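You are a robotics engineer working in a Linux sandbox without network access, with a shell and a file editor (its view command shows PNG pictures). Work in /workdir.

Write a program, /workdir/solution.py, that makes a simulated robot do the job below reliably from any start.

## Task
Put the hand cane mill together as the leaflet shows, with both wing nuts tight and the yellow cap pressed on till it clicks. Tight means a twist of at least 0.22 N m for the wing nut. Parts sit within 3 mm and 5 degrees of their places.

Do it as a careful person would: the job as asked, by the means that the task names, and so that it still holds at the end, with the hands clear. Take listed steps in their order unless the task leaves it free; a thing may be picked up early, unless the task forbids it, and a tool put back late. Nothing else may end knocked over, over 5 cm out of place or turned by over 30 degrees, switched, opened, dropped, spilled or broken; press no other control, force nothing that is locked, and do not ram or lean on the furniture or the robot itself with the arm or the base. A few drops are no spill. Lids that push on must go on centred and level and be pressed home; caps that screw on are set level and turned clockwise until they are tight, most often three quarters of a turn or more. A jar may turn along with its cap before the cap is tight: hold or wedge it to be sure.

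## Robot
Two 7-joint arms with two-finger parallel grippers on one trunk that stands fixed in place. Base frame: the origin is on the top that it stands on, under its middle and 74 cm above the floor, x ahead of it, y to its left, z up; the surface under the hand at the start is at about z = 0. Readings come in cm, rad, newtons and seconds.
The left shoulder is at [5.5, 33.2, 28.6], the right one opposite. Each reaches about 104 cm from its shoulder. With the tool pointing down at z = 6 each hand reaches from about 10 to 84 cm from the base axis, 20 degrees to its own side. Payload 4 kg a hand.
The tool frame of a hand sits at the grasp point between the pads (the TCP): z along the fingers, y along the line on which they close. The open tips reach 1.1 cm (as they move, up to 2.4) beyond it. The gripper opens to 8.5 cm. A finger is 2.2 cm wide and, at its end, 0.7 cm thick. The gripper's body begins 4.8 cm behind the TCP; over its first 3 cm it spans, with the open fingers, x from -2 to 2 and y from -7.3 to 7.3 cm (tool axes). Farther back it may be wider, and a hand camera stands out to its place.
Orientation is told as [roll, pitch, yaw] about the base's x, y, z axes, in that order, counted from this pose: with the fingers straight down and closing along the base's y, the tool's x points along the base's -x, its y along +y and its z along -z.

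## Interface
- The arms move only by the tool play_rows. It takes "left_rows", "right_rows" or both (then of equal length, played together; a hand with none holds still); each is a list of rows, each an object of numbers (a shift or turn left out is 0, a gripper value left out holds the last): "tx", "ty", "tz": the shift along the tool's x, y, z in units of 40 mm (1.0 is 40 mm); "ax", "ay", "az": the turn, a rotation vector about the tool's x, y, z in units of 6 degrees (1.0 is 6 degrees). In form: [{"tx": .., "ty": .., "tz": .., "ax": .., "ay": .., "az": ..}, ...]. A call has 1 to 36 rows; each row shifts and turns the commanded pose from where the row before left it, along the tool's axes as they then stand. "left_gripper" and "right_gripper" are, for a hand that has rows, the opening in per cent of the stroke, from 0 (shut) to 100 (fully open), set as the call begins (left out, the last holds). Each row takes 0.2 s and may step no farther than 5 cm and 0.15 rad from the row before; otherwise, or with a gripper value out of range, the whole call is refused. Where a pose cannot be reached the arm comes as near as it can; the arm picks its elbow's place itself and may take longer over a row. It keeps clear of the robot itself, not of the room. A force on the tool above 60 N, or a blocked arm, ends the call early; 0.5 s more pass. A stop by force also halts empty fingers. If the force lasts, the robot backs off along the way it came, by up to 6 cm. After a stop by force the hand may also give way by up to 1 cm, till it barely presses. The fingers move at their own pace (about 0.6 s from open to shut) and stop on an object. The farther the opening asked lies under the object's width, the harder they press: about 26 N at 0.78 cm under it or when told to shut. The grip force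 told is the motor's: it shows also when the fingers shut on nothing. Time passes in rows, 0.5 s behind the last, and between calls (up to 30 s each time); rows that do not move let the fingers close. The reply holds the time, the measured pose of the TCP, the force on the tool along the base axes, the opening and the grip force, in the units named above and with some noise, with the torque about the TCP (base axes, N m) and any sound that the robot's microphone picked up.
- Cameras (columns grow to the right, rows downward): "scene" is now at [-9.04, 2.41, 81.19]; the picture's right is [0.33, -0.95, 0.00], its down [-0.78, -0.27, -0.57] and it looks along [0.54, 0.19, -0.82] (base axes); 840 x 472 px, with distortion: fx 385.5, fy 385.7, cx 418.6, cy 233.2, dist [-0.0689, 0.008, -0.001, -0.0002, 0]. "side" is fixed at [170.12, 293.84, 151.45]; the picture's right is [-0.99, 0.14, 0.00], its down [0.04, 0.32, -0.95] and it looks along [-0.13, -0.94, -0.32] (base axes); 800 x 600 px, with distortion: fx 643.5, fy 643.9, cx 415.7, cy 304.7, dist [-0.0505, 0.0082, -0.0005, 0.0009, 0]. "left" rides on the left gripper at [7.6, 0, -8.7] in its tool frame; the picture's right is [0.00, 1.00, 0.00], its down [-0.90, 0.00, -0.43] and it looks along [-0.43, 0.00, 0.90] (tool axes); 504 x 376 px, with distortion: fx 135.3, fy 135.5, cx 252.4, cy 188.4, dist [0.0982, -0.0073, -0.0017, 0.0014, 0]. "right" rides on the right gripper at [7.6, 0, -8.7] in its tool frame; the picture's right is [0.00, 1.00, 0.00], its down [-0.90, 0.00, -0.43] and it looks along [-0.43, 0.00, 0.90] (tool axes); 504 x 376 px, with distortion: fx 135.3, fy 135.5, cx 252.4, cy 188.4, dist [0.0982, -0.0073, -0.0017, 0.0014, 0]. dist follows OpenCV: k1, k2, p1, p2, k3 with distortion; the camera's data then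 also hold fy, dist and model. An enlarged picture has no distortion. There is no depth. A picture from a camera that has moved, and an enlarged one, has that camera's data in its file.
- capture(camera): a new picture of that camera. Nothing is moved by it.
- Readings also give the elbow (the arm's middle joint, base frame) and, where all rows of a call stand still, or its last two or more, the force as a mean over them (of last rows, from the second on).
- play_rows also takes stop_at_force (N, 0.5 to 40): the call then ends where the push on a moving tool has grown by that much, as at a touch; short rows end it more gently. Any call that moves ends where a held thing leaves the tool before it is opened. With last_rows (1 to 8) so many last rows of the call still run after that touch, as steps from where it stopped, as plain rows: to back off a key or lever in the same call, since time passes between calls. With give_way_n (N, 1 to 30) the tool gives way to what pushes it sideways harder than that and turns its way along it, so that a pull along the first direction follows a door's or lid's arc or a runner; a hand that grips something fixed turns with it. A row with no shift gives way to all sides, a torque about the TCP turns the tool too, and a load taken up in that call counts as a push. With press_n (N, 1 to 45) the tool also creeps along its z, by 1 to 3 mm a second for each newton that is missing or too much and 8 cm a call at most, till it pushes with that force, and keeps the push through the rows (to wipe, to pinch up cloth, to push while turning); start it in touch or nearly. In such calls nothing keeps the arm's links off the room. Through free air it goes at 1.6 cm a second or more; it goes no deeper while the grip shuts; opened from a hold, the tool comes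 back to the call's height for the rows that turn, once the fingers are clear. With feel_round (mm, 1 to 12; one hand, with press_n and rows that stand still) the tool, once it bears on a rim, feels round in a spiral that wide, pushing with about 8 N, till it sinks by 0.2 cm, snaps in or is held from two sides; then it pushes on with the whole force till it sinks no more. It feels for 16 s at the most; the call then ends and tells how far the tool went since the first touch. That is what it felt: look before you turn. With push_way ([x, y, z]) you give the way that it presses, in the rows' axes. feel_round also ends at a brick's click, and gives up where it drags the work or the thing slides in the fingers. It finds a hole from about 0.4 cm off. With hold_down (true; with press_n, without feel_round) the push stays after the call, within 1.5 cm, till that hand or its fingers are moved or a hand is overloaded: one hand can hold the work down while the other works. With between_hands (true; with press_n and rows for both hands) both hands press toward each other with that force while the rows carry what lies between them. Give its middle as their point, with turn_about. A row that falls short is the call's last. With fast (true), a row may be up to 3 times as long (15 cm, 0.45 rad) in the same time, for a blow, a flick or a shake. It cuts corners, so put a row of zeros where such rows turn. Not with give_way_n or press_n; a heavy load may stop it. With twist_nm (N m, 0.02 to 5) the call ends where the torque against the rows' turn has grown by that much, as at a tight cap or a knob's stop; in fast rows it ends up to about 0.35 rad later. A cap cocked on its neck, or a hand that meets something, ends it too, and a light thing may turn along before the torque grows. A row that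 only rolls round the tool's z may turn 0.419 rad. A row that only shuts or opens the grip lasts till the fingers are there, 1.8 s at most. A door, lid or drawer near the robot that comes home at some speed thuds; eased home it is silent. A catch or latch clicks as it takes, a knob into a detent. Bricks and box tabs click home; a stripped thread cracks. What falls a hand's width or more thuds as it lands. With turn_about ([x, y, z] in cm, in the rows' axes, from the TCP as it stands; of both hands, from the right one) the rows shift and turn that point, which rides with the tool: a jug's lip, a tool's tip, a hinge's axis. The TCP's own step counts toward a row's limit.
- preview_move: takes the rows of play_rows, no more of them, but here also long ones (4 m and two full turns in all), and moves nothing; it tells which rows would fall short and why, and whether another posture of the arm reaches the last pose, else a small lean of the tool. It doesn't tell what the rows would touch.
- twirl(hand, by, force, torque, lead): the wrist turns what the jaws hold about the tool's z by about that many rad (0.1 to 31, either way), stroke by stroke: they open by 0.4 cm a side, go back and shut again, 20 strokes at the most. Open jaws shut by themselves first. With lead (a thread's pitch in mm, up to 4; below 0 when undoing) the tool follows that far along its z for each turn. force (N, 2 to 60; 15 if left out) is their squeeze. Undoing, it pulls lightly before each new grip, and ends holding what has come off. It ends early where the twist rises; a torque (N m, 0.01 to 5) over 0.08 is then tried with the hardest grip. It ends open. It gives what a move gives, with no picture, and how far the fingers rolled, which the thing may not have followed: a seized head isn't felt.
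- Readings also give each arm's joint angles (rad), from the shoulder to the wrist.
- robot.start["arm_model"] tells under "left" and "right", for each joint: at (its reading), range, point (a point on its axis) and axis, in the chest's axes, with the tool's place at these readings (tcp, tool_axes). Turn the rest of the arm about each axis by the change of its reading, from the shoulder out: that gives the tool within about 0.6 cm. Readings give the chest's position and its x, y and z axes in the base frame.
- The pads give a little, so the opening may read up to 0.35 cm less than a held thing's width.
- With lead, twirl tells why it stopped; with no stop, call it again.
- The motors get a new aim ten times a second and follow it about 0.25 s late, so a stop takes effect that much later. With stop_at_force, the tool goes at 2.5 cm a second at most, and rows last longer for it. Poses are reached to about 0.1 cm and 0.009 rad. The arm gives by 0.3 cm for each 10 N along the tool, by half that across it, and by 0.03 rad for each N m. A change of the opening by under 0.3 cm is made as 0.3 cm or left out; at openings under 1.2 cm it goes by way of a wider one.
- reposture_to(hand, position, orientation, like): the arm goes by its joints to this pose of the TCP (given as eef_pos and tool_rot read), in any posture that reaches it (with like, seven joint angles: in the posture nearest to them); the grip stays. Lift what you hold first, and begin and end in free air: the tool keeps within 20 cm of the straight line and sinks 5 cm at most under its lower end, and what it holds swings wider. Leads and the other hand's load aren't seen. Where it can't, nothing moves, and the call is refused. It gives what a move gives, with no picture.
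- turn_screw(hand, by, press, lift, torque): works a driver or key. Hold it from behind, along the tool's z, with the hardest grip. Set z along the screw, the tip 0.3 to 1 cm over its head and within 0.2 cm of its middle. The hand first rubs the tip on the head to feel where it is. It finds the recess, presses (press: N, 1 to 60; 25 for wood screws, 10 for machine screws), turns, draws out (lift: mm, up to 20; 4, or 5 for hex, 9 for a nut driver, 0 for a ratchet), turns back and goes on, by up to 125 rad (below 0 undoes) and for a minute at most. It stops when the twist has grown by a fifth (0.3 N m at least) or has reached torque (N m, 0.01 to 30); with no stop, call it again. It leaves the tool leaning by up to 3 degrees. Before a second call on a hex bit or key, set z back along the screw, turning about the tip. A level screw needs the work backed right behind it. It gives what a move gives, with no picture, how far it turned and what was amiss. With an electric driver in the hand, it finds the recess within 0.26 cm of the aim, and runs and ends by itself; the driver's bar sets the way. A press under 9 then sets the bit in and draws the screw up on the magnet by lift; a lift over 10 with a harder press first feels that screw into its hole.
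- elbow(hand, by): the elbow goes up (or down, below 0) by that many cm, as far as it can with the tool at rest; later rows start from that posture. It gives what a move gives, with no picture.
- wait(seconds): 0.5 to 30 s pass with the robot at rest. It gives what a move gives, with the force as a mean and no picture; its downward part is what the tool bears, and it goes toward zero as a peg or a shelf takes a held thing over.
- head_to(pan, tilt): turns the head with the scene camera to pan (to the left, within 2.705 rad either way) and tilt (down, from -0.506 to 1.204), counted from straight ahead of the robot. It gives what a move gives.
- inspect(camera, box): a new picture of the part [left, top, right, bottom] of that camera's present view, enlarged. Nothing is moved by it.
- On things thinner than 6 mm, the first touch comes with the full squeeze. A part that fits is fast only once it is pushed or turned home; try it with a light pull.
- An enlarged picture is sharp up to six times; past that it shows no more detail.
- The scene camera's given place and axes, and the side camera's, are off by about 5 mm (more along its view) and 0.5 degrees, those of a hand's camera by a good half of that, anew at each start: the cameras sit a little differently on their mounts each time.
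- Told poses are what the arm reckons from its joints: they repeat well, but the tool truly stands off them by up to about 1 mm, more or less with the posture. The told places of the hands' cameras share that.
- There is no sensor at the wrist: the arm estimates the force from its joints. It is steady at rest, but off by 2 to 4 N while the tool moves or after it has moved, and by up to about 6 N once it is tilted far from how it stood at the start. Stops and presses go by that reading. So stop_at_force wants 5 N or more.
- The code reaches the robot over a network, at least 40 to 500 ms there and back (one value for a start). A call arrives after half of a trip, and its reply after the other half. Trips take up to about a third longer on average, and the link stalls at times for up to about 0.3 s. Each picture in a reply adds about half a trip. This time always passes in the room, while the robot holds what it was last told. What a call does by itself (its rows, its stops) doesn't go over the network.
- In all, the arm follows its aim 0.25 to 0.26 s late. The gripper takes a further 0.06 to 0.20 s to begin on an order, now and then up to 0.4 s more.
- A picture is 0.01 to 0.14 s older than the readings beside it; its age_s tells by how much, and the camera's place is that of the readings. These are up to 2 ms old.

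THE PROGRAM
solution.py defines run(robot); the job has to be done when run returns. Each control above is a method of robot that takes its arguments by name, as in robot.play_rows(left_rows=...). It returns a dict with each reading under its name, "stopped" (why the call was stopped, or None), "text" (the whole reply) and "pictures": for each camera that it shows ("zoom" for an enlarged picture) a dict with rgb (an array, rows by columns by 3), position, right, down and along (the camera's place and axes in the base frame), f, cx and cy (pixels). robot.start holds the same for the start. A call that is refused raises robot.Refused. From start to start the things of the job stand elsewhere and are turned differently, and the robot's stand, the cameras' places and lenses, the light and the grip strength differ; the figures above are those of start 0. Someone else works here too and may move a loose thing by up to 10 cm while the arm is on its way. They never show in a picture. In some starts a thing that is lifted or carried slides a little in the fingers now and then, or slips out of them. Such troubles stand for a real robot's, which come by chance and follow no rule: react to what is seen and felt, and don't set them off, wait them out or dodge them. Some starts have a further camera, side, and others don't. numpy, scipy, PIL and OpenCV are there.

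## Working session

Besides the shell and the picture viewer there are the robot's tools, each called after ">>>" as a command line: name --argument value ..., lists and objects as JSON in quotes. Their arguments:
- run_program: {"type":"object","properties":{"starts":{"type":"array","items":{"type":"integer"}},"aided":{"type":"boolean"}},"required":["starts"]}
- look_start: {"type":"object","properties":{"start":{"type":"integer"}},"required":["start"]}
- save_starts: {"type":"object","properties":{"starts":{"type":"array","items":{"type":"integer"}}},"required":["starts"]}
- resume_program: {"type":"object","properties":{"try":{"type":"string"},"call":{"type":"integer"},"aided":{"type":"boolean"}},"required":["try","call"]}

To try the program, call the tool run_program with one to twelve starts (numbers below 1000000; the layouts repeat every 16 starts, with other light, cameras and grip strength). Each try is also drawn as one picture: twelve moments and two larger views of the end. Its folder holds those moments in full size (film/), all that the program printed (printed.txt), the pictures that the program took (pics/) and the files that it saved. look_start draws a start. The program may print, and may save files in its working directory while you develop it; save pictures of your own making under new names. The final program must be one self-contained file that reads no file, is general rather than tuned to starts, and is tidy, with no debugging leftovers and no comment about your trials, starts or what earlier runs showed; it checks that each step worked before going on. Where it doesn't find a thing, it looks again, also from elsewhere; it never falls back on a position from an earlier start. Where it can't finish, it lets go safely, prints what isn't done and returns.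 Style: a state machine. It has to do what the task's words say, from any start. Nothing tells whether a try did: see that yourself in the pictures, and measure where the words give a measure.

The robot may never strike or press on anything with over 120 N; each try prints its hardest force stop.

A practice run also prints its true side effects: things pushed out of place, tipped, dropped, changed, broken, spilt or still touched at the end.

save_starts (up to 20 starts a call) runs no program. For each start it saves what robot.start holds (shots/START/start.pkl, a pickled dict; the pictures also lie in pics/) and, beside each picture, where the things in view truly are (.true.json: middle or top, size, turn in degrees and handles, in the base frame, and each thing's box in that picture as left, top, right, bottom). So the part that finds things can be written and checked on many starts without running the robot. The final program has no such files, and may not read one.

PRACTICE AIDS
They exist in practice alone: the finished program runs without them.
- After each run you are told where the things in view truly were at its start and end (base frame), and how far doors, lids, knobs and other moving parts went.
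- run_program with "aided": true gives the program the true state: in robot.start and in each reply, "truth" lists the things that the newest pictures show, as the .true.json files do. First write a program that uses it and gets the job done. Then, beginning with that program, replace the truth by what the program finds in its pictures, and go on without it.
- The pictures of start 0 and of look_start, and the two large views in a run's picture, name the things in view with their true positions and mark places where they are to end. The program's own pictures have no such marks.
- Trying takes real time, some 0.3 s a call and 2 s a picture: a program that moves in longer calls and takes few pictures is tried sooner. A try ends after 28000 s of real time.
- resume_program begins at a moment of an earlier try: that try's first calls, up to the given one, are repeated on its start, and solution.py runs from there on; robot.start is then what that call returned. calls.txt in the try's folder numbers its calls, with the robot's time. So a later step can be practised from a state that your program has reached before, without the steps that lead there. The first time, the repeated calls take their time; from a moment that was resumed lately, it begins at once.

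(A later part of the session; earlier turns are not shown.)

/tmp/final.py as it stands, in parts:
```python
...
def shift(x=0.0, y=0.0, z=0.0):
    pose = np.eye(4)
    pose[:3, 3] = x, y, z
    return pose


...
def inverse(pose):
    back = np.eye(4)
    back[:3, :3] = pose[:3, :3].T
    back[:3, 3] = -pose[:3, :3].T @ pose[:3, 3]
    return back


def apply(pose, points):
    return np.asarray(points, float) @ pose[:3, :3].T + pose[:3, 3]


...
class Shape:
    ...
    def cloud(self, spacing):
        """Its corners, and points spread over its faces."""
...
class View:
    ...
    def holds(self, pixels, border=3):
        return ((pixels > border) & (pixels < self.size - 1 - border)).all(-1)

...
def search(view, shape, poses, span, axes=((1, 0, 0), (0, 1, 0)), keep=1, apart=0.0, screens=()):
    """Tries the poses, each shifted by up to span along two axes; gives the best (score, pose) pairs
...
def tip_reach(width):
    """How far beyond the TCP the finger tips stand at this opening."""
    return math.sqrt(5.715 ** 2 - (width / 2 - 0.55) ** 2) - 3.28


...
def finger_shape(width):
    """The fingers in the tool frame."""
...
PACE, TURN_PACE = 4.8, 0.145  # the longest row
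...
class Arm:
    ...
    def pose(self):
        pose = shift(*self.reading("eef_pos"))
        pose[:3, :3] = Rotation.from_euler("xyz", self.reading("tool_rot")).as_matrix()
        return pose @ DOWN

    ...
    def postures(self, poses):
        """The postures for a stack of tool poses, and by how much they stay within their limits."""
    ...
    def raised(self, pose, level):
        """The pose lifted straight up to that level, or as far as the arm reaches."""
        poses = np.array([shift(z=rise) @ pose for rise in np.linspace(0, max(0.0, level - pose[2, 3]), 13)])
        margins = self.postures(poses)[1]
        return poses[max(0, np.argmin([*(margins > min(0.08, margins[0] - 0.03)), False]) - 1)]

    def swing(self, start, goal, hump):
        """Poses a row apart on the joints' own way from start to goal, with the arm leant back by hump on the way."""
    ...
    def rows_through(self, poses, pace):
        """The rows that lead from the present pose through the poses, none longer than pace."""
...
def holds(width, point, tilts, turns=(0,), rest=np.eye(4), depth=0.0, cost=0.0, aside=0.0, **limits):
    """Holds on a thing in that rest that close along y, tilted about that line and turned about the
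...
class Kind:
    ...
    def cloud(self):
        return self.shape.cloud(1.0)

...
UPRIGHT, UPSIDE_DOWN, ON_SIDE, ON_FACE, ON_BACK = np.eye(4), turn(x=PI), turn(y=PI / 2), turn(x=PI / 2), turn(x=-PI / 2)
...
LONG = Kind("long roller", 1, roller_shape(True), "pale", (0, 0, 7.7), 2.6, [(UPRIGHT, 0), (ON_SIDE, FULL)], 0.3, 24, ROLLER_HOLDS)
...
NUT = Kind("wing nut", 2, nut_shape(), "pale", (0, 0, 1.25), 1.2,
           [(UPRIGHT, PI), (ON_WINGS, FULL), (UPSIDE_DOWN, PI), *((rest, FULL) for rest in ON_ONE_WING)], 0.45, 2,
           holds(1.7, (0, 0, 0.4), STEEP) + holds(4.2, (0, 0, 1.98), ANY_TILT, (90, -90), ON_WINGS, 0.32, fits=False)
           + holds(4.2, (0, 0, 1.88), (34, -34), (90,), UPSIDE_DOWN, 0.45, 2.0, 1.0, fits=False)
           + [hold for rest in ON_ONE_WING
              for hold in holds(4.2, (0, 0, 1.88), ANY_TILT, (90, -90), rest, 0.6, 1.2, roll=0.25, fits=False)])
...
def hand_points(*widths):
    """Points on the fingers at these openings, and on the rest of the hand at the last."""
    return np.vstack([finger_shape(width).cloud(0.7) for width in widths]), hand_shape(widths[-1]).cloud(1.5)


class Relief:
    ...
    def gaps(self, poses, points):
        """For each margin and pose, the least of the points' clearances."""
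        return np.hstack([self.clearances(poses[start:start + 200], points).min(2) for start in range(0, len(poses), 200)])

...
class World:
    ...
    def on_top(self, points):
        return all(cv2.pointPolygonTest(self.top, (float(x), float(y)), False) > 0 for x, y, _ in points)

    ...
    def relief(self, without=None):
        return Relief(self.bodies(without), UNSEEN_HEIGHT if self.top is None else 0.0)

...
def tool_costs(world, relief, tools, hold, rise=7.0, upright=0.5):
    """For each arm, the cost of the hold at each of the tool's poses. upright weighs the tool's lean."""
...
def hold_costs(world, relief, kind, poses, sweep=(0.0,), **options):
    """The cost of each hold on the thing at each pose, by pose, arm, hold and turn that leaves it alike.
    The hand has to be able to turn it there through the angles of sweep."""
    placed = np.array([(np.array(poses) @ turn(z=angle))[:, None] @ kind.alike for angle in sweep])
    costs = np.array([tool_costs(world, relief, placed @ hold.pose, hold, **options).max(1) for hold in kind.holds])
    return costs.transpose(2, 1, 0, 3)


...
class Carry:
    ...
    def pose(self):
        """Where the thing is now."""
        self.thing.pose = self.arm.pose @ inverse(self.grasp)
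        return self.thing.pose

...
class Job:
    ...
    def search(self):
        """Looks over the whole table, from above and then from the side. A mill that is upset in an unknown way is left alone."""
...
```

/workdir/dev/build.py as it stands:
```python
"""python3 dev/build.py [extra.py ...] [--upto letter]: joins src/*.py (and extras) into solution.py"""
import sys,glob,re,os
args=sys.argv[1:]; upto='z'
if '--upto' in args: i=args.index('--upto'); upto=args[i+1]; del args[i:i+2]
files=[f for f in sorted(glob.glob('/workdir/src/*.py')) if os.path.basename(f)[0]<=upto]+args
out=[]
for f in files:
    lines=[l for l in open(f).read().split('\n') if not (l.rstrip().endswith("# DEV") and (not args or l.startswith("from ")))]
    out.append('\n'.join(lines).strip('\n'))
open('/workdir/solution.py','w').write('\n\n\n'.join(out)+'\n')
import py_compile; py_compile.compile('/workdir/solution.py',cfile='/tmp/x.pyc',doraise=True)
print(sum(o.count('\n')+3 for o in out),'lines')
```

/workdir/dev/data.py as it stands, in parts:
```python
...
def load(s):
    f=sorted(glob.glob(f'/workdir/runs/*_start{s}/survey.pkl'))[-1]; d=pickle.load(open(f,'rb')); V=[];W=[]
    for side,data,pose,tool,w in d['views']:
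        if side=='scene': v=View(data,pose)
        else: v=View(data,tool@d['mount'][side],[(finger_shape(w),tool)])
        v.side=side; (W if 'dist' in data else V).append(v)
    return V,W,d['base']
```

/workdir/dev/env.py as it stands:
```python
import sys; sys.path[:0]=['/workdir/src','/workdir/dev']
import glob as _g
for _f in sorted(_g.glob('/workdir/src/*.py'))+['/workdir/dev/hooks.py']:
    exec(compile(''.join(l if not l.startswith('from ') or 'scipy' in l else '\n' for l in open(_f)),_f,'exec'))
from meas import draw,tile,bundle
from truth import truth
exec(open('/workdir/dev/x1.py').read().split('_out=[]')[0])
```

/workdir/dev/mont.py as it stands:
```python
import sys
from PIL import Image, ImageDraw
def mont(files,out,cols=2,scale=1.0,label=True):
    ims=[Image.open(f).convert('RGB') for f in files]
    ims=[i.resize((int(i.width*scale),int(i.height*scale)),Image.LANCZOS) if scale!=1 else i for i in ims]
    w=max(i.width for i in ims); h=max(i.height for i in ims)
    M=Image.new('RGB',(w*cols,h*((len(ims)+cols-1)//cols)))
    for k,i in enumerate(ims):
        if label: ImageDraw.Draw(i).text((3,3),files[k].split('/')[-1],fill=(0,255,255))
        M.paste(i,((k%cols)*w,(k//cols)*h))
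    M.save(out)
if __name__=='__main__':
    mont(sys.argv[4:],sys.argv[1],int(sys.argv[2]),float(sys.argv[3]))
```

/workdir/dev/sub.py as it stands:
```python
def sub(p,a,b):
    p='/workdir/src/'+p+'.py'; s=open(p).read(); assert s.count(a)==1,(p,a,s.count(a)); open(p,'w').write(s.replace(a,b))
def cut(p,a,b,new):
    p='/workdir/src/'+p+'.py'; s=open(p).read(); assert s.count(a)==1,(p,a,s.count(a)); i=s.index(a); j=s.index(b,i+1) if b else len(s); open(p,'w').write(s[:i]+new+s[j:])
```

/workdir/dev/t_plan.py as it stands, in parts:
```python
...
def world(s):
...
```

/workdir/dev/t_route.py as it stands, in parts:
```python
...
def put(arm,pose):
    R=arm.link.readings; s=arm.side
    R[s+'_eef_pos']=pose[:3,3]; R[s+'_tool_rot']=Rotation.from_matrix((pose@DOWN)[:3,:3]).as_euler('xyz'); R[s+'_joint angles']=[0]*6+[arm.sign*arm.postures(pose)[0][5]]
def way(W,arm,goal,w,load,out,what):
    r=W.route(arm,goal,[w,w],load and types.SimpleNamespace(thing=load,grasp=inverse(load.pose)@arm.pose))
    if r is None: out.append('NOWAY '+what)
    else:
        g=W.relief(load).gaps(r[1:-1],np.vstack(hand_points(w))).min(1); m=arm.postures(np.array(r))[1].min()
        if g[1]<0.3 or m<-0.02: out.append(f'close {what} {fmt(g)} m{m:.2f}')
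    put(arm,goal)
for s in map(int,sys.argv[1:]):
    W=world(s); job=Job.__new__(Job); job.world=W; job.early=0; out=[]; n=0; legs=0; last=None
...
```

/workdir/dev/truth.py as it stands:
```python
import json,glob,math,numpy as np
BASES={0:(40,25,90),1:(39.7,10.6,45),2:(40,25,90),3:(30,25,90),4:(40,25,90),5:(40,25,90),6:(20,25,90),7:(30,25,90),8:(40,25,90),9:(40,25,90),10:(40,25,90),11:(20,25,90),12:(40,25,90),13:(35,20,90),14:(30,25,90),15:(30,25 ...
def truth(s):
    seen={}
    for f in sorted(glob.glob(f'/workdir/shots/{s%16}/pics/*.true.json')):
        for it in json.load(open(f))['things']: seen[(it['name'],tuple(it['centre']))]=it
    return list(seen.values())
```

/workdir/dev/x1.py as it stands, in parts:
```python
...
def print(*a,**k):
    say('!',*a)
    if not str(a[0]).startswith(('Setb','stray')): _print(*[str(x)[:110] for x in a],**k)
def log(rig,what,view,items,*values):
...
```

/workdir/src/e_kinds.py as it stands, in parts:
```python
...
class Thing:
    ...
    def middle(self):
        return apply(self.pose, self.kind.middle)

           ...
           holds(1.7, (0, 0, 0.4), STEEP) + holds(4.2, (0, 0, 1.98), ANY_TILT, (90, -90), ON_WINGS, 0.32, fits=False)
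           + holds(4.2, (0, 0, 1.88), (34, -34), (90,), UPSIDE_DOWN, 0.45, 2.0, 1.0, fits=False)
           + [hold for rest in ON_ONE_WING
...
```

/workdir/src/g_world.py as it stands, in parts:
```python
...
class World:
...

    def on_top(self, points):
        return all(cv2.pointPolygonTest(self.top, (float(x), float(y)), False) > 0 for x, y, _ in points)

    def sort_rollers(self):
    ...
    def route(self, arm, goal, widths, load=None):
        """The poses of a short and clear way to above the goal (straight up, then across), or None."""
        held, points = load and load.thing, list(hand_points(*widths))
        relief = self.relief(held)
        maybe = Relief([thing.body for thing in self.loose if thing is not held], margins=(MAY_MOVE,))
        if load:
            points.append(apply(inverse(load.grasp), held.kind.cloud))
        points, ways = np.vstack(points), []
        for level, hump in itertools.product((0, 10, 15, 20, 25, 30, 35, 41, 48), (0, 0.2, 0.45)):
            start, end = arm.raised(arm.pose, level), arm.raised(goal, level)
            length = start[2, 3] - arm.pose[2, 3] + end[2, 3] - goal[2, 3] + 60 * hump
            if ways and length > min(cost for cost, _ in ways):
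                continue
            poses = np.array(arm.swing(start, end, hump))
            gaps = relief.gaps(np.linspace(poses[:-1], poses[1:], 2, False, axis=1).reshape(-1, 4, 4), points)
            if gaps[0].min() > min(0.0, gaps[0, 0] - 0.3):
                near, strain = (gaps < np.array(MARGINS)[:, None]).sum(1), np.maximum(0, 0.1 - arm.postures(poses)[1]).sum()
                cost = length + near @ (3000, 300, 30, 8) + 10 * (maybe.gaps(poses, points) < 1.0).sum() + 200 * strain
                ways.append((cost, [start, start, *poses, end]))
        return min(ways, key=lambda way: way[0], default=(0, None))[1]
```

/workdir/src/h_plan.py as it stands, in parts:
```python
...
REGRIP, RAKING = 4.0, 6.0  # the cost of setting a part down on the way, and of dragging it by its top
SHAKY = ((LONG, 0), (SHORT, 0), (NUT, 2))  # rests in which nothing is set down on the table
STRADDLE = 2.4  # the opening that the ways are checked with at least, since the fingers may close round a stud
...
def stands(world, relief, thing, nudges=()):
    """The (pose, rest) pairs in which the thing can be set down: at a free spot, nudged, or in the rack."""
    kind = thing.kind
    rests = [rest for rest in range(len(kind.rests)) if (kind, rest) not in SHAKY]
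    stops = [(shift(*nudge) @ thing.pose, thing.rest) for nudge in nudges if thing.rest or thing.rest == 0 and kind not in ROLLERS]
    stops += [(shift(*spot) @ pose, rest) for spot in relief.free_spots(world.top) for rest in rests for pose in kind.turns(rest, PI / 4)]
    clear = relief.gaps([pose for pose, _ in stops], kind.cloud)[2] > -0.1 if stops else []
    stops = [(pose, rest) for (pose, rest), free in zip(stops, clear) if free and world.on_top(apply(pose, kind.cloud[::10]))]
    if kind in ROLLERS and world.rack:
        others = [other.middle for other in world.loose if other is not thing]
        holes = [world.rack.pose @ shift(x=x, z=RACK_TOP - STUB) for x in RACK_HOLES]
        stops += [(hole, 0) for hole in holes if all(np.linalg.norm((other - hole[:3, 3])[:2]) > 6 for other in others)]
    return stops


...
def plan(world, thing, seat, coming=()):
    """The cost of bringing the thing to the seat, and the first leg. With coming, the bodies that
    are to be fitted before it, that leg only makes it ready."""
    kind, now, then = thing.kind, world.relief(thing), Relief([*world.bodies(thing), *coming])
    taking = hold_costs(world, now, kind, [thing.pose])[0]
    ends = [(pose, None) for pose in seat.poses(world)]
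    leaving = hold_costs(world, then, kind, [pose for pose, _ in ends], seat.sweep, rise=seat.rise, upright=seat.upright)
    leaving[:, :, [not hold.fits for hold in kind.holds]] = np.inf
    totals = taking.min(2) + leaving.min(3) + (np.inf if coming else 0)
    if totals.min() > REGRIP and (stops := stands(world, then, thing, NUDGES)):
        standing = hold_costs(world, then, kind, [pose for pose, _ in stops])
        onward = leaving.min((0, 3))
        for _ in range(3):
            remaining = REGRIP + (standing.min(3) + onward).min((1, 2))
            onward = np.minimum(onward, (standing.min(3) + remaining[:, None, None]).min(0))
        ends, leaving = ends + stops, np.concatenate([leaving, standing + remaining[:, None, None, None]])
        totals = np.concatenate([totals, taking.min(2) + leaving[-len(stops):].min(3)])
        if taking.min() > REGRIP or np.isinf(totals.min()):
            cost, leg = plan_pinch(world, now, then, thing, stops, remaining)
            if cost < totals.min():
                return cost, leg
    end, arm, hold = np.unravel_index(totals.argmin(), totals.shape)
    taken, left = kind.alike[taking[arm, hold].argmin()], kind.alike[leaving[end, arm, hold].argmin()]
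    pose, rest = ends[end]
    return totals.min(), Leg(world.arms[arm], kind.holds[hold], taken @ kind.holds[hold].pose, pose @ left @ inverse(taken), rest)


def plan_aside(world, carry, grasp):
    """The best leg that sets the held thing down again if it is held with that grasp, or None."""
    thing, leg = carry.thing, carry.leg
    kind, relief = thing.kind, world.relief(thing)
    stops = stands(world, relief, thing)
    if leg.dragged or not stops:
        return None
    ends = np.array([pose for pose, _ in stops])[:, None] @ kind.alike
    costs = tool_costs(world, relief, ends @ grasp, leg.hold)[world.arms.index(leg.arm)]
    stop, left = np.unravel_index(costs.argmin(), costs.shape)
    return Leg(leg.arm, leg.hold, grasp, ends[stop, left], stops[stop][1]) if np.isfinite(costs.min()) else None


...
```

>>> resume_program --try "069_start117" --call 426

```text
start 117: the program ran to its end; ended at 1121 s after 9 calls; force stops 0; side effects: trapiche nut1 on the floor; picture: runs/071_start117/film.png
truly, at the start (base frame, cm): flanged bush middle [61.4, -5.0, 1.3], turned 93.0 degrees; flanged bush middle [31.0, 21.1, 1.3], turned -146.0 degrees; flanged bush middle [62.8, 28.7, 1.3], turned -120.0 degrees; flanged bush middle [48.5, 5.2, 1.3], turned -77.0 degrees; flanged bush middle [50.4, 22.5, 1.3], turned 51.0 degrees; flanged bush middle [57.7, 5.4, 1.3], turned -141.0 degrees; short-shaft roller middle [45.5, -29.6, 2.6], turned 7.0 degrees; gear middle [43.7, 45.3, 1.2], turned 43.0 degrees; long-shaft roller middle [25.2, 7.4, 9.4], turned 86.0 degrees; gear middle [31.8, 34.8, 1.2], turned -89.0 degrees; short-shaft roller middle [54.5, -10.1, 7.7], turned -21.0 degrees; gear middle [53.9, 74.1, 1.2], turned -67.0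 degrees; bearing plate middle [56.5, 25.0, 0.7], turned 90.0 degrees; crank middle [36.8, 65.0, 3.9], turned 111.0 degrees; cane guide middle [47.2, 56.0, 4.5], turned -154.0 degrees; wing nut middle [32.9, 76.9, 0.7], turned -106.0 degrees
truly, at the end (base frame, cm): flanged bush middle [40.0, 25.0, 15.6], turned -29.0 degrees; flanged bush middle [40.0, 30.6, 15.6], turned -67.0 degrees; flanged bush middle [40.0, 19.5, 4.6], turned 45.0 degrees; flanged bush middle [40.0, 30.5, 4.6], turned -3.0 degrees; flanged bush middle [40.1, 19.5, 15.6], turned 22.0 degrees; flanged bush middle [39.9, 25.0, 4.6], turned -112.0 degrees; short-shaft roller middle [39.9, 30.5, 11.5], turned 179.0 degrees; gear middle [43.7, 45.3, 1.2], turned 43.0 degrees; long-shaft roller middle [40.0, 25.0, 13.2], turned 180.0 degrees; gear middle [55.3, 49.8, 1.2], turned -153.0 degrees; short-shaft roller middle [40.0, 19.6, 11.5], turned 14.0 degrees; gear middle [53.9, 74.1, 1.2], turned -67.0 degrees; bearing plate middle [40.0, 25.0, 14.9], turned 90.0 degrees; crank middle [36.8, 65.0, 3.9], turned 111.0 degrees; cane guide middle [44.5, 22.3, 7.7], turned -90.0 degrees; wing nut middle [77.4, -6.0, -72.7], turned -44.0 degrees
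1113.2 5.01 [63.04, 27.69, 2.37] [-0.009, 0.598, 1.67] [-3.9, 2.0, 2.4] []
1115.3 0.0 [63.06, 27.73, 2.6] [-0.002, 0.595, 1.672] [-4.5, 0.1, 7.5] ['heard: thud']
1116.8 0.0 [63.01, 28.19, 3.1] [-0.004, 0.594, 1.674] [-1.7, 2.5, 0.8] ['heard: thud, thud, thud, thud']
1118.4 0.0 [62.97, 28.63, 3.74] [-0.003, 0.595, 1.674] [-1.1, 1.0, 1.0] []
1119.9 0.0 [62.92, 29.1, 4.42] [-0.004, 0.593, 1.674] [-1.8, -0.5, -0.1] []
```

```bash
cd /workdir; python3 dev/build.py; cmp solution.py dev/final_069.py && echo restored; ls runs/071_start117/pics; python3 dev/mont.py /tmp/a.png 3 0.8 runs/069_start117/pics/476_zoom.png runs/071_start117/pics/*.png
```

```text
2155 lines
restored
480_zoom.json
480_zoom.png
482_zoom.json
482_zoom.png
484_zoom.json
484_zoom.png
486_zoom.json
486_zoom.png
488_zoom.json
488_zoom.png
```

View /tmp/a.png

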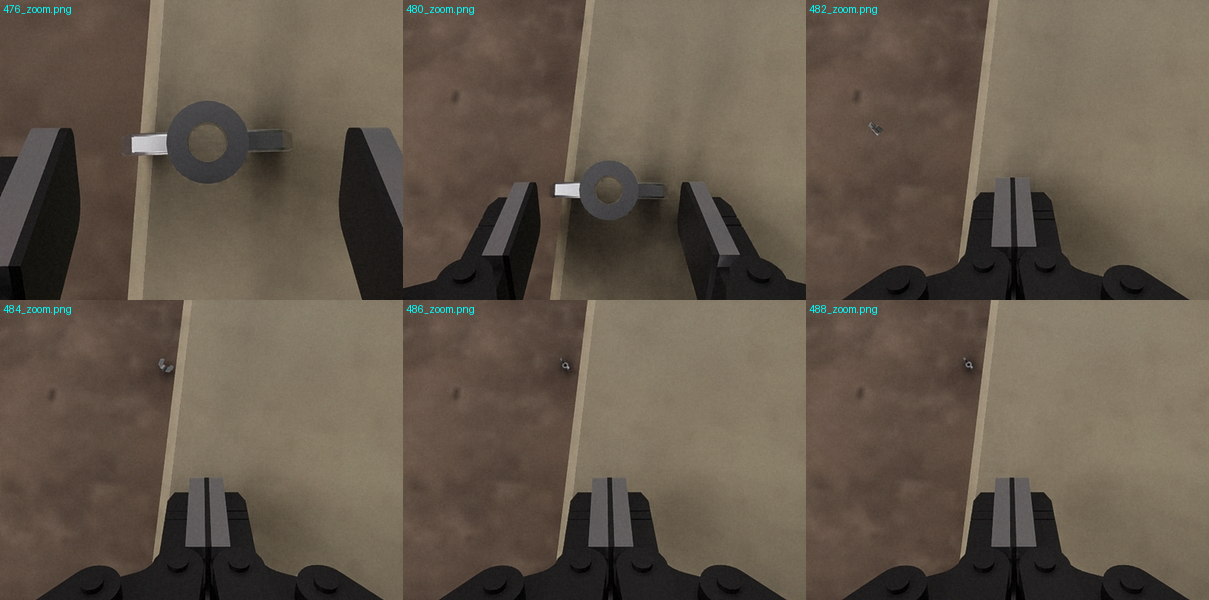

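```bash
cd /workdir; cmp solution.py dev/final_069.py && echo same; for f in $(grep -l "wing nut" runs/0[3-6]*/log.txt); do grep -A7 "CHOOSE.*'wing nut'.*, 2, [0-9N]" $f | cut -c1-150 | grep -v " review \| sits \| elbow " | head -7 | sed "s|^|$(echo $f | cut -d/ -f2) |"; done | head -90
```

```text
same
043_start32 78 CHOOSE 0 bush 18.71 ('wing nut', '[34.0 47.7 1.3]', 'left', True, 20, 2, 2) 194.40
043_start32 81 sight 0.68 [-.01 -.00 .00 -.00 .00 -2.4]
043_start32 82 down [.06 -.02 -.05 -.09 -.16 -.40]
043_start32 84 pinch 1.66 1.80 0.01
043_start32 88 sight 0.75 [.07 -.03 .00 -.00 -.00 9.4]
043_start32 88 CHOOSE 0 bush 0.00 ('bush', '[52.0 2.0 1.5]', 'right', False, 0, 0, None) 215.40
043_start32 93 sight 0.89 [-.03 .09 -.00 -.00 .00 -.00]
045_start20 408 CHOOSE 12 wing nut inf ('wing nut', '[48.5 36.8 1.3]', 'left', False, 180, 2, None) 961.60
045_start20 ! Setback: the wing nut cannot be taken as it seems to lie
045_start20 416 seek 0.00 [48.5 36.8 .00] []
045_start20 416 CHOOSE 12 wing nut inf ('wing nut', '[48.5 36.8 1.2]', 'left', False, 180, 2, None) 981.60
045_start20 ! Setback: the wing nut cannot be taken as it seems to lie
045_start20 422 seek 0.00 [48.5 36.8 .00] []
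045_start20 422 CHOOSE 12 wing nut inf ('wing nut', '[48.5 36.8 1.3]', 'left', False, 180, 2, None) 994.10
045_start38 475 CHOOSE 12 wing nut 14.54 ('wing nut', '[31.9 80.1 1.3]', 'left', False, 34, 2, 1) 1229.30
045_start38 478 sight 0.70 [-.01 .06 .00 .00 -.00 -1.3]
045_start38 479 down [-.00 -.02 -.04 -.37 -.13 .09]
045_start38 ! Setback: the wing nut has turned in the fingers
045_start38 484 lower True 0.77
045_start38 487 sight 0.66 [-.23 .06 .00 .00 -.00 14.8]
045_start38 490 CHOOSE 12 wing nut 11.19 ('wing nut', '[33.3 -2.2 .73]', 'right', False, 47, 1, 0) 1278.50
048_start20 408 CHOOSE 12 wing nut 24.68 ('wing nut', '[48.5 36.8 1.3]', 'left', True, 40, 2, 2) 954.90
048_start20 408 twisted right [1.4 1.4 2.0 1.4 -1.5 2.0 -3.1] [42.2 7.7 19.1]
048_start20 410 untwisted [.82 .65 -.04 1.3 .04 1.2 2.3] [42.2 7.7 19.1]
048_start20 415 sight 0.73 [.04 .05 .00 .00 .00 -.47]
048_start20 416 down [.05 .02 .17 .29 .05 .27]
048_start20 418 pinch 0.00 0.00 7.40
048_start20 422 sight 0.13 [-.83 -.85 .00 -.00 -.00 -46.7]
```

```bash
cd /workdir; python3 - <<'E'
import glob,re,collections
tab=collections.defaultdict(collections.Counter)
for f in glob.glob('/workdir/runs/0[4-6]*/log.txt'):
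    key=None
    for l in open(f).read().splitlines():
        if ' CHOOSE ' in l:
            m=re.search(r"\('wing nut', '.*', '(\w+)', (\w+), (\d+), (\w+), (\w+)\)",l); key=m and (m.group(4),m.group(5),m.group(2)[0],int(m.group(3))); checked=False; done=False
        if not key or done: continue
        if ' down ' in l: tab[key]['n']+=1
        if ' check ' in l: checked=True
        if l.startswith('! Setback'):
            w='slip' if 'left the tool' in l else 'empty' if 'not in the f' in l else 'turned' if 'turned' in l else 'other'
            tab[key][w+('_carry' if checked else '_lift')]+=1; done=True
for k in sorted(tab): print(k,dict(tab[k]))
E
cat > /tmp/m.py <<'E'
exec(open('/workdir/dev/env.py').read())
# how far inside the pad's face the wing's widest point lies, for each hold
def inside(h,p):
    x,_,z=apply(inverse(h.pose),p); tip=tip_reach(h.width)
    a,b=abs(x)-0.55,z-(tip-0.55)
    return 0.55-(math.hypot(max(a,0),max(b,0))+min(max(a,b),0))
for i,h in enumerate(NUT.holds):
    if h.width<4: continue
    low=[apply(r@h.pose,np.vstack(finger_shape(h.width).corners))[:,2].min() for r,_ in NUT.rests]
    print(i,round(inside(h,np.array([0,0,1.83])),2),[round(math.degrees(math.acos(-(r@h.pose)[2,2]))) for r,_ in NUT.rests],np.round(low,2))
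print([round(apply(r,np.array([2.06,0,1.83]))[2],2) for r,_ in NUT.rests])
E
python3 /tmp/m.py | head -22
```

```text
('0', '0', 'F', 20) {'n': 1}
('0', 'None', 'F', 0) {'n': 118, 'empty_carry': 2, 'other_carry': 2, 'slip_carry': 6, 'other_lift': 3, 'empty_lift': 2, 'turned_carry': 1}
('1', '0', 'F', 47) {'n': 104, 'slip_carry': 9, 'other_carry': 1}
('1', '1', 'F', 0) {'n': 35, 'slip_carry': 4, 'empty_lift': 1}
('1', '1', 'F', 20) {'n': 25, 'empty_lift': 1, 'slip_carry': 2, 'other_lift': 1, 'turned_lift': 1}
('1', '1', 'F', 33) {'n': 2, 'empty_lift': 2, 'other_lift': 1}
('1', '1', 'F', 40) {'other_lift': 1, 'n': 10, 'empty_lift': 1}
('1', '1', 'F', 47) {'other_lift': 1}
('1', '1', 'T', 0) {'n': 1, 'other_lift': 1}
('1', '1', 'T', 20) {'n': 3, 'other_lift': 3}
('1', '3', 'F', 40) {'n': 2, 'turned_lift': 2}
('1', '4', 'F', 20) {'n': 4, 'turned_lift': 3, 'empty_lift': 1}
('2', '1', 'F', 34) {'n': 2, 'turned_lift': 1, 'empty_lift': 1}
('2', '2', 'T', 20) {'n': 1}
('2', '2', 'T', 40) {'n': 1, 'other_lift': 1}
('2', 'None', 'F', 180) {'other_lift': 4}
('3', '0', 'F', 40) {'n': 5, 'empty_lift': 2, 'slip_carry': 1, 'turned_lift': 1}
('3', '0', 'F', 47) {'n': 2}
('3', '0', 'F', 55) {'n': 3}
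('3', '3', 'F', 0) {'other_lift': 1, 'n': 4}
('3', '3', 'F', 20) {'other_lift': 1, 'n': 1, 'slip_carry': 1}
('3', '3', 'T', 20) {'n': 1}
('3', '3', 'T', 40) {'other_lift': 1}
('3', '4', 'F', 0) {'other_lift': 1}
('4', '0', 'F', 40) {'n': 6, 'empty_lift': 2, 'turned_lift': 1, 'slip_carry': 1, 'other_lift': 1}
('4', '0', 'F', 55) {'n': 1, 'slip_carry': 1}
('4', '4', 'F', 0) {'n': 1}
('4', '4', 'F', 20) {'n': 3, 'turned_lift': 2, 'other_lift': 1}
('None', '0', 'F', 29) {'n': 1}
('None', '0', 'F', 30) {'n': 1, 'empty_lift': 1}
('None', '0', 'F', 46) {'n': 1}
('None', '1', 'F', 33) {'n': 1, 'empty_lift': 1}
('None', '1', 'F', 41) {'n': 1}
('None', '1', 'F', 47) {'n': 1, 'other_carry': 1}
('None', 'None', 'F', 1) {'n': 1}
('None', 'None', 'F', 94) {'other_lift': 1}
5 0.38 [113, 0, 67, 22, 22] [-1.98  0.13 -0.44 -0.36 -0.36]
6 0.38 [113, 0, 67, 22, 22] [-1.98  0.13 -0.44 -0.36 -0.36]
7 0.32 [133, 20, 47, 39, 39] [-3.11  0.14 -0.43 -0.31 -0.31]
8 0.23 [93, 20, 87, 13, 13] [-0.53  0.14 -0.87 -0.12 -0.12]
9 0.23 [93, 20, 87, 13, 13] [-0.53  0.14 -0.87 -0.12 -0.12]
10 0.32 [133, 20, 47, 39, 39] [-3.11  0.14 -0.43 -0.31 -0.31]
11 0.36 [153, 40, 27, 59, 59] [-3.64  0.14 -0.38 -0.23 -0.23]
12 0.29 [73, 40, 107, 26, 26] [ 0.37  0.14 -2.35 -0.19 -0.19]
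13 0.29 [73, 40, 107, 26, 26] [ 0.37  0.14 -2.35 -0.19 -0.19]
14 0.36 [153, 40, 27, 59, 59] [-3.64  0.14 -0.38 -0.23 -0.23]
15 0.25 [168, 55, 12, 73, 73] [-3.6   0.13 -0.28 -0.3  -0.3 ]
16 0.38 [58, 55, 122, 39, 39] [ 0.28  0.13 -3.31 -0.25 -0.25]
17 0.35 [66, 47, 114, 32, 32] [ 0.31  0.14 -2.83 -0.22 -0.22]
18 0.31 [160, 47, 20, 65, 65] [-3.67  0.14 -0.34 -0.2  -0.2 ]
19 0.23 [179, 68, 1, 86, 86] [-3.32  0.13 -0.22 -1.06 -1.06]
20 0.33 [45, 68, 135, 52, 52] [ 0.3   0.13 -3.93 -0.3  -0.3 ]
21 -0.13 [146, 101, 34, 118, 118] [-4.11 -2.91  0.17 -5.11 -5.11]
22 -0.13 [146, 33, 34, 52, 52] [-4.11  0.43  0.17 -0.12 -0.12]
23 0.6 [95, 22, 85, 0, 26] [-0.5  -0.83 -0.97  0.14 -1.02]
24 0.6 [95, 22, 85, 0, 26] [-0.5  -0.83 -0.97  0.14 -1.02]
25 0.51 [115, 12, 65, 20, 32] [-1.98 -0.57 -0.6   0.15 -1.  ]
26 0.47 [75, 40, 105, 20, 33] [ 0.62 -0.77 -2.41  0.15 -1.01]
```

```bash
cd /workdir; python3 - <<'E'
import glob,re
for f in sorted(glob.glob('/workdir/runs/0[3-6]*/log.txt')):
    rows=[]
    for l in open(f).read().splitlines():
        if ' CHOOSE ' in l:
            m=re.search(r"\('wing nut', '(.*)', '(\w+)', (\w+), (\d+), (\w+), (\w+)\)",l)
            cur=m and [l.split()[0],m.group(1),f'{m.group(5)}>{m.group(6)}@{m.group(4)}{"D" if m.group(3)=="True" else ""}','']
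            if cur: rows.append(cur)
        elif rows and cur and l.startswith('! Setback'): cur[3]+=' '+('SLIP' if 'left the tool' in l else l[24:40])
        elif rows and cur and ' check ' in l and not cur[3]: cur[3]=' w'+l.split()[-2]
    out=[]
    for i,r in enumerate(rows):
        if re.match(r'[34]>|1>[34]|1>1@33',r[2]): out.append(f'{r[0]} {r[2]}{r[3]}'+(f' {r[1]}->{rows[i+1][1]}r{rows[i+1][2][0]}' if i+1<len(rows) and ('not in' in r[3] or 'turned' in r[3]) else ''))
    if out: print(f.split('/')[3],'; '.join(out))
E
python3 /tmp/m.py | sed -n 19,48p
```

```text
039_start21 358 4>0@55 w4.20
042_start21 307 3>0@47 w4.16; 589 4>0@40 is not in the fi [32.4 79.9 .76]->[31.2 80.8 .76]r4; 676 4>0@40 is not in the fi [31.2 80.8 .76]->[29.9 82.0 .76]r4; 763 4>0@40 w4.20; 991 3>0@40 is not in the fi [58.5 -7.0 .76]->[61.2 -6.5 .68]r1
042_start22 474 3>None@95
042_start26 411 4>4@0 w4.19; 429 4>0@40 w4.19
043_start27 450 1>1@33 lies another way; 467 3>3@20D; 479 3>0@47 w4.20
043_start28 332 3>3@0 w4.17; 350 3>0@55 w4.20
045_start20 56 1>4@20 is not in the fi [49.4 37.2 .73]->[40.9 56.0 .73]r1
045_start30 362 4>4@20 lies another way; 409 3>0@40 w4.19 SLIP
047_start20 56 1>4@20 has turned in th lies another way
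048_start20 428 3>3@0 was stopped in r; 433 3>3@40D lies another way
050_start45 438 1>1@33 is not in the fi [21.6 49.3 .73]->[20.1 47.8 .80]r3; 452 3>3@20 w4.00 SLIP
050_start46 398 3>3@20 lies another way
052_start48 62 1>3@40 has turned in th lies another way [41.1 43.9 .73]->[41.5 68.8 .73]r1
052_start51 468 3>3@0 w4.20; 486 3>0@55 w4.20
052_start52 54 1>4@20 has turned in th lies another way [49.5 37.0 .73]->[41.1 55.9 .73]r1; 425 3>3@0 w4.20; 440 3>0@40 has turned in th lies another way [50.5 -7.2 .80]->[52.0 -7.1 .80]r3; 452 3>0@40 w4.20
053_start58 275 4>4@20 w4.20; 291 4>0@55 w4.20 SLIP
053_start61 408 1>1@33 is not in the fi [21.6 49.2 .73]->[21.2 47.7 .73]r1; 422 1>4@20 has turned in th SLIP [21.2 47.7 .73]->[50.7 20.4 .73]r1; 534 4>4@20 has turned in th lies another way
054_start61 426 4>4@20 has turned in th [21.4 49.5 .80]->[47.3 -13.3 .80]r4; 443 4>0@40 has turned in th [47.3 -13.3 .80]->[45.6 -11.6 .80]r4; 460 4>0@40 w4.20 SLIP is not where it ; 480 3>3@0 w4.20; 497 3>0@55 w4.20; 526 4>0@40 lies another way
054_start64 64 1>3@40 has turned in th [41.1 44.0 .73]->[28.7 74.8 .80]r3; 304 3>0@40 is not in the fi [28.7 74.8 .80]->[28.0 73.6 1.3]r0
054_start68 54 3>4@0 lies another way
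23 0.6 [95, 22, 85, 0, 26] [-0.5  -0.83 -0.97  0.14 -1.02]
24 0.6 [95, 22, 85, 0, 26] [-0.5  -0.83 -0.97  0.14 -1.02]
25 0.51 [115, 12, 65, 20, 32] [-1.98 -0.57 -0.6   0.15 -1.  ]
26 0.47 [75, 40, 105, 20, 33] [ 0.62 -0.77 -2.41  0.15 -1.01]
27 0.47 [75, 40, 105, 20, 33] [ 0.62 -0.77 -2.41  0.15 -1.01]
28 0.51 [115, 12, 65, 20, 32] [-1.98 -0.57 -0.6   0.15 -1.  ]
29 0.58 [135, 25, 45, 40, 46] [-3.   -0.64 -0.62  0.15 -1.  ]
30 0.52 [55, 59, 125, 40, 47] [ 0.5  -0.69 -3.67  0.15 -1.  ]
31 0.52 [55, 59, 125, 40, 47] [ 0.5  -0.69 -3.67  0.15 -1.  ]
32 0.58 [135, 25, 45, 40, 46] [-3.   -0.64 -0.62  0.15 -1.  ]
33 0.49 [150, 38, 30, 55, 58] [-3.38 -0.71 -0.62  0.14 -1.01]
34 0.55 [40, 74, 140, 55, 60] [ 0.5  -0.77 -4.29  0.14 -1.01]
35 0.57 [48, 66, 132, 47, 53] [ 0.5  -0.66 -4.    0.15 -1.  ]
36 0.54 [142, 31, 38, 47, 52] [-3.22 -0.68 -0.63  0.15 -1.  ]
37 0.47 [163, 51, 17, 68, 70] [-3.42 -0.76 -0.54  0.14 -1.26]
38 0.51 [27, 86, 153, 68, 71] [ 0.53 -1.52 -4.55  0.14 -1.33]
39 0.6 [95, 22, 85, 26, 0] [-0.5  -0.83 -0.97 -1.02  0.14]
40 0.6 [95, 22, 85, 26, 0] [-0.5  -0.83 -0.97 -1.02  0.14]
41 0.51 [115, 12, 65, 32, 20] [-1.98 -0.57 -0.6  -1.    0.15]
42 0.47 [75, 40, 105, 33, 20] [ 0.62 -0.77 -2.41 -1.01  0.15]
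43 0.47 [75, 40, 105, 33, 20] [ 0.62 -0.77 -2.41 -1.01  0.15]
44 0.51 [115, 12, 65, 32, 20] [-1.98 -0.57 -0.6  -1.    0.15]
45 0.58 [135, 25, 45, 46, 40] [-3.   -0.64 -0.62 -1.    0.15]
46 0.52 [55, 59, 125, 47, 40] [ 0.5  -0.69 -3.67 -1.    0.15]
47 0.52 [55, 59, 125, 47, 40] [ 0.5  -0.69 -3.67 -1.    0.15]
48 0.58 [135, 25, 45, 46, 40] [-3.   -0.64 -0.62 -1.    0.15]
49 0.49 [150, 38, 30, 58, 55] [-3.38 -0.71 -0.62 -1.01  0.14]
50 0.55 [40, 74, 140, 60, 55] [ 0.5  -0.77 -4.29 -1.01  0.14]
51 0.57 [48, 66, 132, 53, 47] [ 0.5  -0.66 -4.   -1.    0.15]
52 0.54 [142, 31, 38, 52, 47] [-3.22 -0.68 -0.63 -1.    0.15]
```

```bash
cd /workdir; cat > /tmp/m2.py <<'E'
exec(open('/tmp/m.py').read().split('for i,h')[0])
pts=np.vstack(hand_points(4.2,5.0)[0])
for tilt in (0,-5,-10,-15,-20,-25,5):
  for about in (90,-90):
    best=None
    for y in np.arange(-1.2,1.21,0.05):
        for depth in np.arange(0.2,0.6,0.02):
            h=holds(4.2,(0,y,1.88),(tilt,),(about,),UPSIDE_DOWN,depth)[0]
            low=[apply(NUT.rests[r][0]@h.pose,pts)[:,2].min() for r in (2,1)]
            if min(low)>0.115:
                m=inside(h,np.array([0,0,1.83]))
                if best is None or m>best[0]: best=(round(m,2),round(y,2),round(depth,2),np.round(low,2),round(math.degrees(math.acos(-(NUT.rests[1][0]@h.pose)[2,2]))))
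    print(tilt,about,best)
E
python3 /tmp/m2.py
```

```text
0 90 (0.39, np.float64(0.7), np.float64(0.46), array([0.16, 0.12]), 67)
0 -90 (0.39, np.float64(0.7), np.float64(0.46), array([0.16, 0.12]), 67)
-5 90 (0.39, np.float64(0.75), np.float64(0.54), array([0.13, 0.12]), 62)
-5 -90 (0.4, np.float64(0.65), np.float64(0.48), array([0.19, 0.12]), 72)
-10 90 (0.36, np.float64(0.75), np.float64(0.54), array([0.18, 0.12]), 57)
-10 -90 (0.39, np.float64(0.6), np.float64(0.46), array([0.26, 0.12]), 77)
-15 90 (0.31, np.float64(0.75), np.float64(0.56), array([0.22, 0.12]), 52)
-15 -90 (0.07, np.float64(0.8), np.float64(0.26), array([0.52, 0.12]), 82)
-20 90 (0.26, np.float64(0.75), np.float64(0.58), array([0.17, 0.13]), 47)
-20 -90 (-0.24, np.float64(1.1), np.float64(0.3), array([0.45, 0.12]), 87)
-25 90 (0.19, np.float64(0.75), np.float64(0.58), array([0.14, 0.15]), 42)
-25 -90 None
5 90 (0.4, np.float64(0.65), np.float64(0.48), array([0.19, 0.12]), 72)
5 -90 (0.39, np.float64(0.75), np.float64(0.54), array([0.13, 0.12]), 62)
```

```bash
cd /workdir; cat dev/env.py; cat > dev/t_carry.py <<'E'
# how long, how high and how far off the known table the loaded ways go
src=open('/workdir/dev/t_route.py').read()
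src=src.replace("    put(arm,goal)\n","""    if r is not None and load:
        P=(np.array(r)@inverse(inverse(load.pose)@arm.pose)@shift(*load.kind.middle))[:,:3,3]
        off=np.array([-cv2.pointPolygonTest(W.top,(float(x),float(y)),True) for x,y,_ in P]); ends=max(off[0],off[-1],0)
        STAT.append((len(arm.rows_through(r,PACE)),off.max()-ends,P[:,2].max(),(off>ends+1).sum()))
        if off.max()>ends+2: out.append(f'{what} off{off.max():.0f}x{(off>ends+1).sum()}')
    put(arm,goal)
""")
STAT=[]; exec(src); S=np.array(STAT); print('carries',len(S),'rows',S[:,0].sum(),'rows off',S[:,3].sum(),'mean top',S[:,2].mean().round(1))
E
(time python3 dev/t_carry.py 0 1 2 3 4 5 6 7 > /tmp/c0.txt) 2>&1 | grep real & python3 dev/t_carry.py 8 9 10 11 12 13 14 15 > /tmp/c1.txt; wait; cat /tmp/c0.txt /tmp/c1.txt
```

```text
import sys; sys.path[:0]=['/workdir/src','/workdir/dev']
import glob as _g
for _f in sorted(_g.glob('/workdir/src/*.py'))+['/workdir/dev/hooks.py']:
    exec(compile(''.join(l if not l.startswith('from ') or 'scipy' in l else '\n' for l in open(_f)),_f,'exec'))
from meas import draw,tile,bundle
from truth import truth
exec(open('/workdir/dev/x1.py').read().split('_out=[]')[0])
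real	2m51.339s
0 25 
1 25 
2 21 
3 24 with wing12 off9x19; with cap17 off3x9
4 23 
5 24 NOWAY to gear15
6 20 with wing11 off5x9
7 22 with wing12 off4x11
carries 180 rows 4237.0 rows off 50.0 mean top 23.8
8 24 with wing12 off2x6; with wing12 off3x9
9 22 
10 22 
11 24 
12 25 
13 24 
14 21 with wing11 off8x22
15 23 
carries 183 rows 4070.0 rows off 43.0 mean top 23.7
```

```bash
cd /workdir; python3 - <<'E'
exec(open('/workdir/dev/sub.py').read())
sub('e_kinds',"holds(4.2, (0, 0, 1.88), (34, -34), (90,), UPSIDE_DOWN, 0.45, 2.0, 1.0, fits=False)","holds(4.2, (0, 0.77, 1.88), (-5, -19), (90,), UPSIDE_DOWN, 0.54, 2.0, fits=False)")
sub('g_world','''    def on_top(self, points):
        return all(cv2.pointPolygonTest(self.top, (float(x), float(y)), False) > 0 for x, y, _ in points)
''','''    def overhang(self, points):
        """The sum of the distances by which the points lie outside what is known to be table."""
        return sum(max(0.0, -cv2.pointPolygonTest(self.top, (float(x), float(y)), True)) for x, y, _ in points)
''')
sub('g_world','''10 * (maybe.gaps(poses, points) < 1.0).sum() + 200 * strain
''','''10 * (maybe.gaps(poses, points) < 1.0).sum() + 200 * strain
                if load:
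                    cost += self.overhang((poses @ inverse(load.grasp))[:, :3, 3])
''')
sub('h_plan',"if free and world.on_top(apply(pose, kind.cloud[::10]))]","if free and not world.overhang(apply(pose, kind.cloud[::10]))]")
sub('h_plan','''SHAKY = ((LONG''','''DETOUR = 0.006  # the cost of each cm by which a way gets longer
SHAKY = ((LONG''')
sub('h_plan','''        standing = hold_costs(world, then, kind, [pose for pose, _ in stops])
''','''        places = np.array([pose for pose, _ in stops])
        lengths = sum(np.linalg.norm((places - pose)[:, :2, 3], axis=1) for pose in (thing.pose, ends[0][0]))
        standing = hold_costs(world, then, kind, places) + DETOUR * (lengths - lengths.min())[:, None, None, None]
''')
sub('h_plan','''    costs = tool_costs(world, relief, ends @ grasp, leg.hold)[world.arms.index(leg.arm)]
''','''    costs = tool_costs(world, relief, ends @ grasp, leg.hold)[world.arms.index(leg.arm)]
    costs += 2 * DETOUR * np.linalg.norm((ends - carry.pose)[..., :2, 3], axis=-1)
''')
E
grep -n "on_top" src/*.py; python3 /tmp/m.py | sed -n 17,18p; python3 dev/t_carry.py 0 1 2 3 4 5 6 7 > /tmp/c0.txt & python3 dev/t_carry.py 8 9 10 11 12 13 14 15 > /tmp/c1.txt; wait; cat /tmp/c0.txt /tmp/c1.txt
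```

```text
21 0.37 [175, 62, 5, 80, 80] [-3.77  0.14  0.08 -0.82 -0.82]
22 0.23 [161, 48, 19, 66, 66] [-4.08  0.16  0.09 -0.31 -0.31]
0 25 
1 25 
2 21 
3 24 
4 23 
5 24 NOWAY to gear15
6 20 
7 22 
carries 179 rows 4073.0 rows off 0.0 mean top 24.2
8 24 
9 22 
10 22 
11 24 
12 25 
13 24 
14 21 
15 23 
carries 183 rows 3906.0 rows off 11.0 mean top 23.7
```

```bash
cd /workdir; sed -i 's/holds(4.2, (0, 0.77, 1.88), (-5, -19), (90,), UPSIDE_DOWN, 0.54,/holds(4.2, (0, 0.8, 1.88), (-5, -17), (90,), UPSIDE_DOWN, 0.54,/' src/e_kinds.py; python3 /tmp/m.py | sed -n 17,18p
cat > /tmp/n.py <<'E'
src=open('/workdir/dev/t_route.py').read()
src=src.replace("out.append('NOWAY '+what)","out.append('NOWAY '+what); dbg(W,arm,goal,w)")
def dbg(W,arm,goal,w):
    print(arm.side,arm.pose[:3,3],tilt(arm.pose),goal[:3,3],tilt(goal),arm.postures(arm.pose),arm.postures(goal))
    print([(t.kind.name,t.middle.round(1)) for t in W.loose]); R=W.relief(); pts=np.vstack(hand_points(w))
    for lv in (0,20,35,48):
        s,e=arm.raised(arm.pose,lv),arm.raised(goal,lv)
        for hump in (0,0.45): print(lv,s[2,3].round(1),e[2,3].round(1),hump,R.gaps(np.array(arm.swing(s,e,hump)),pts)[0].round(0))
sys_argv=None
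import sys; sys.argv=['x','5']; exec(src)
E
python3 /tmp/n.py
```

```text
21 0.34 [175, 62, 5, 80, 80] [-3.77  0.17  0.08 -0.79 -0.79]
22 0.25 [163, 50, 17, 68, 68] [-4.06  0.18  0.09 -0.27 -0.27]
right [ 26.901 -54.511  46.   ] 0 [31.253 34.845  6.234] 20 (array([-0.8  , -0.019,  1.388,  0.   ,  1.773,  0.   ]), np.float64(0.2274734052684857)) (array([ 1.361,  1.282,  0.458, -0.354,  1.403, -1.538]), np.float64(0.036742408514024036))
[('cap', array([22.2, 59.9,  1.1])), ('crank', array([37.1, 64. ,  1.4])), ('gear', array([31.7, 34.8,  1.2]))]
0 46.0 6.2 0 [ 44.  43.  43.  43.  42.  41.  41.  40.  39.  39.  38.  37.  36.  35.  34.  33.  31.  30.  29.  28.  26.  25.  23.  22.  20.  19.  17.  12.   4.  -1.  -4. -13. -10.  -5.   2.]
0 46.0 6.2 0.45 [44. 44. 45. 46. 46. 47. 48. 48. 49. 49. 50. 50. 50. 51. 51. 51. 52. 52. 52. 52. 52. 52. 52. 51. 51. 51. 50. 47. 47. 48. 47. 46. 44. 43. 41. 40. 34. 28. 23. 20. 14. 12.  5.  2. -6. -5. -5.  4.  2.]
20 46.0 10.8 0 [44. 44. 43. 43. 42. 42. 41. 41. 40. 40. 39. 38. 37. 36. 35. 34. 33. 32. 31. 30. 29. 28. 26. 25. 24. 22. 21. 15.  7.  3. -0. -9. -6. -1.  7.]
20 46.0 10.8 0.45 [44. 45. 45. 46. 47. 47. 48. 49. 49. 50. 50. 51. 51. 52. 52. 52. 53. 53. 53. 53. 53. 53. 53. 53. 53. 52. 52. 48. 48. 47. 48. 47. 46. 44. 43. 34. 31. 28. 24. 20. 16.  9.  5. -1. -3. -1.  8.  7.]
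35 46.0 11.0 0 [44. 44. 43. 43. 42. 42. 41. 41. 40. 40. 39. 38. 37. 36. 35. 34. 33. 32. 31. 30. 29. 28. 26. 25. 24. 22. 21. 15.  7.  3.  0. -9. -6. -1.  7.]
35 46.0 11.0 0.45 [44. 45. 45. 46. 47. 47. 48. 49. 49. 50. 50. 51. 51. 52. 52. 53. 53. 53. 53. 53. 53. 53. 53. 53. 53. 52. 52. 48. 48. 47. 48. 47. 46. 45. 43. 34. 31. 28. 24. 20. 16.  9.  6. -1. -3. -1.  8.  7.]
48 48.0 9.7 0 [ 46.  45.  45.  45.  44.  43.  43.  42.  41.  41.  40.  39.  38.  37.  36.  35.  34.  33.  31.  30.  29.  28.  26.  25.  23.  22.  20.  15.   6.   2.  -1. -10.  -6.  -2.   5.]
48 48.0 9.7 0.45 [46. 46. 47. 48. 48. 49. 50. 50. 51. 51. 52. 52. 53. 53. 53. 53. 54. 54. 54. 54. 54. 54. 54. 53. 53. 52. 52. 49. 48. 47. 48. 47. 46. 44. 43. 34. 31. 29. 23. 19. 15.  8.  5. -2. -2. -2.  7.  5.]
5 24 NOWAY to gear15
```

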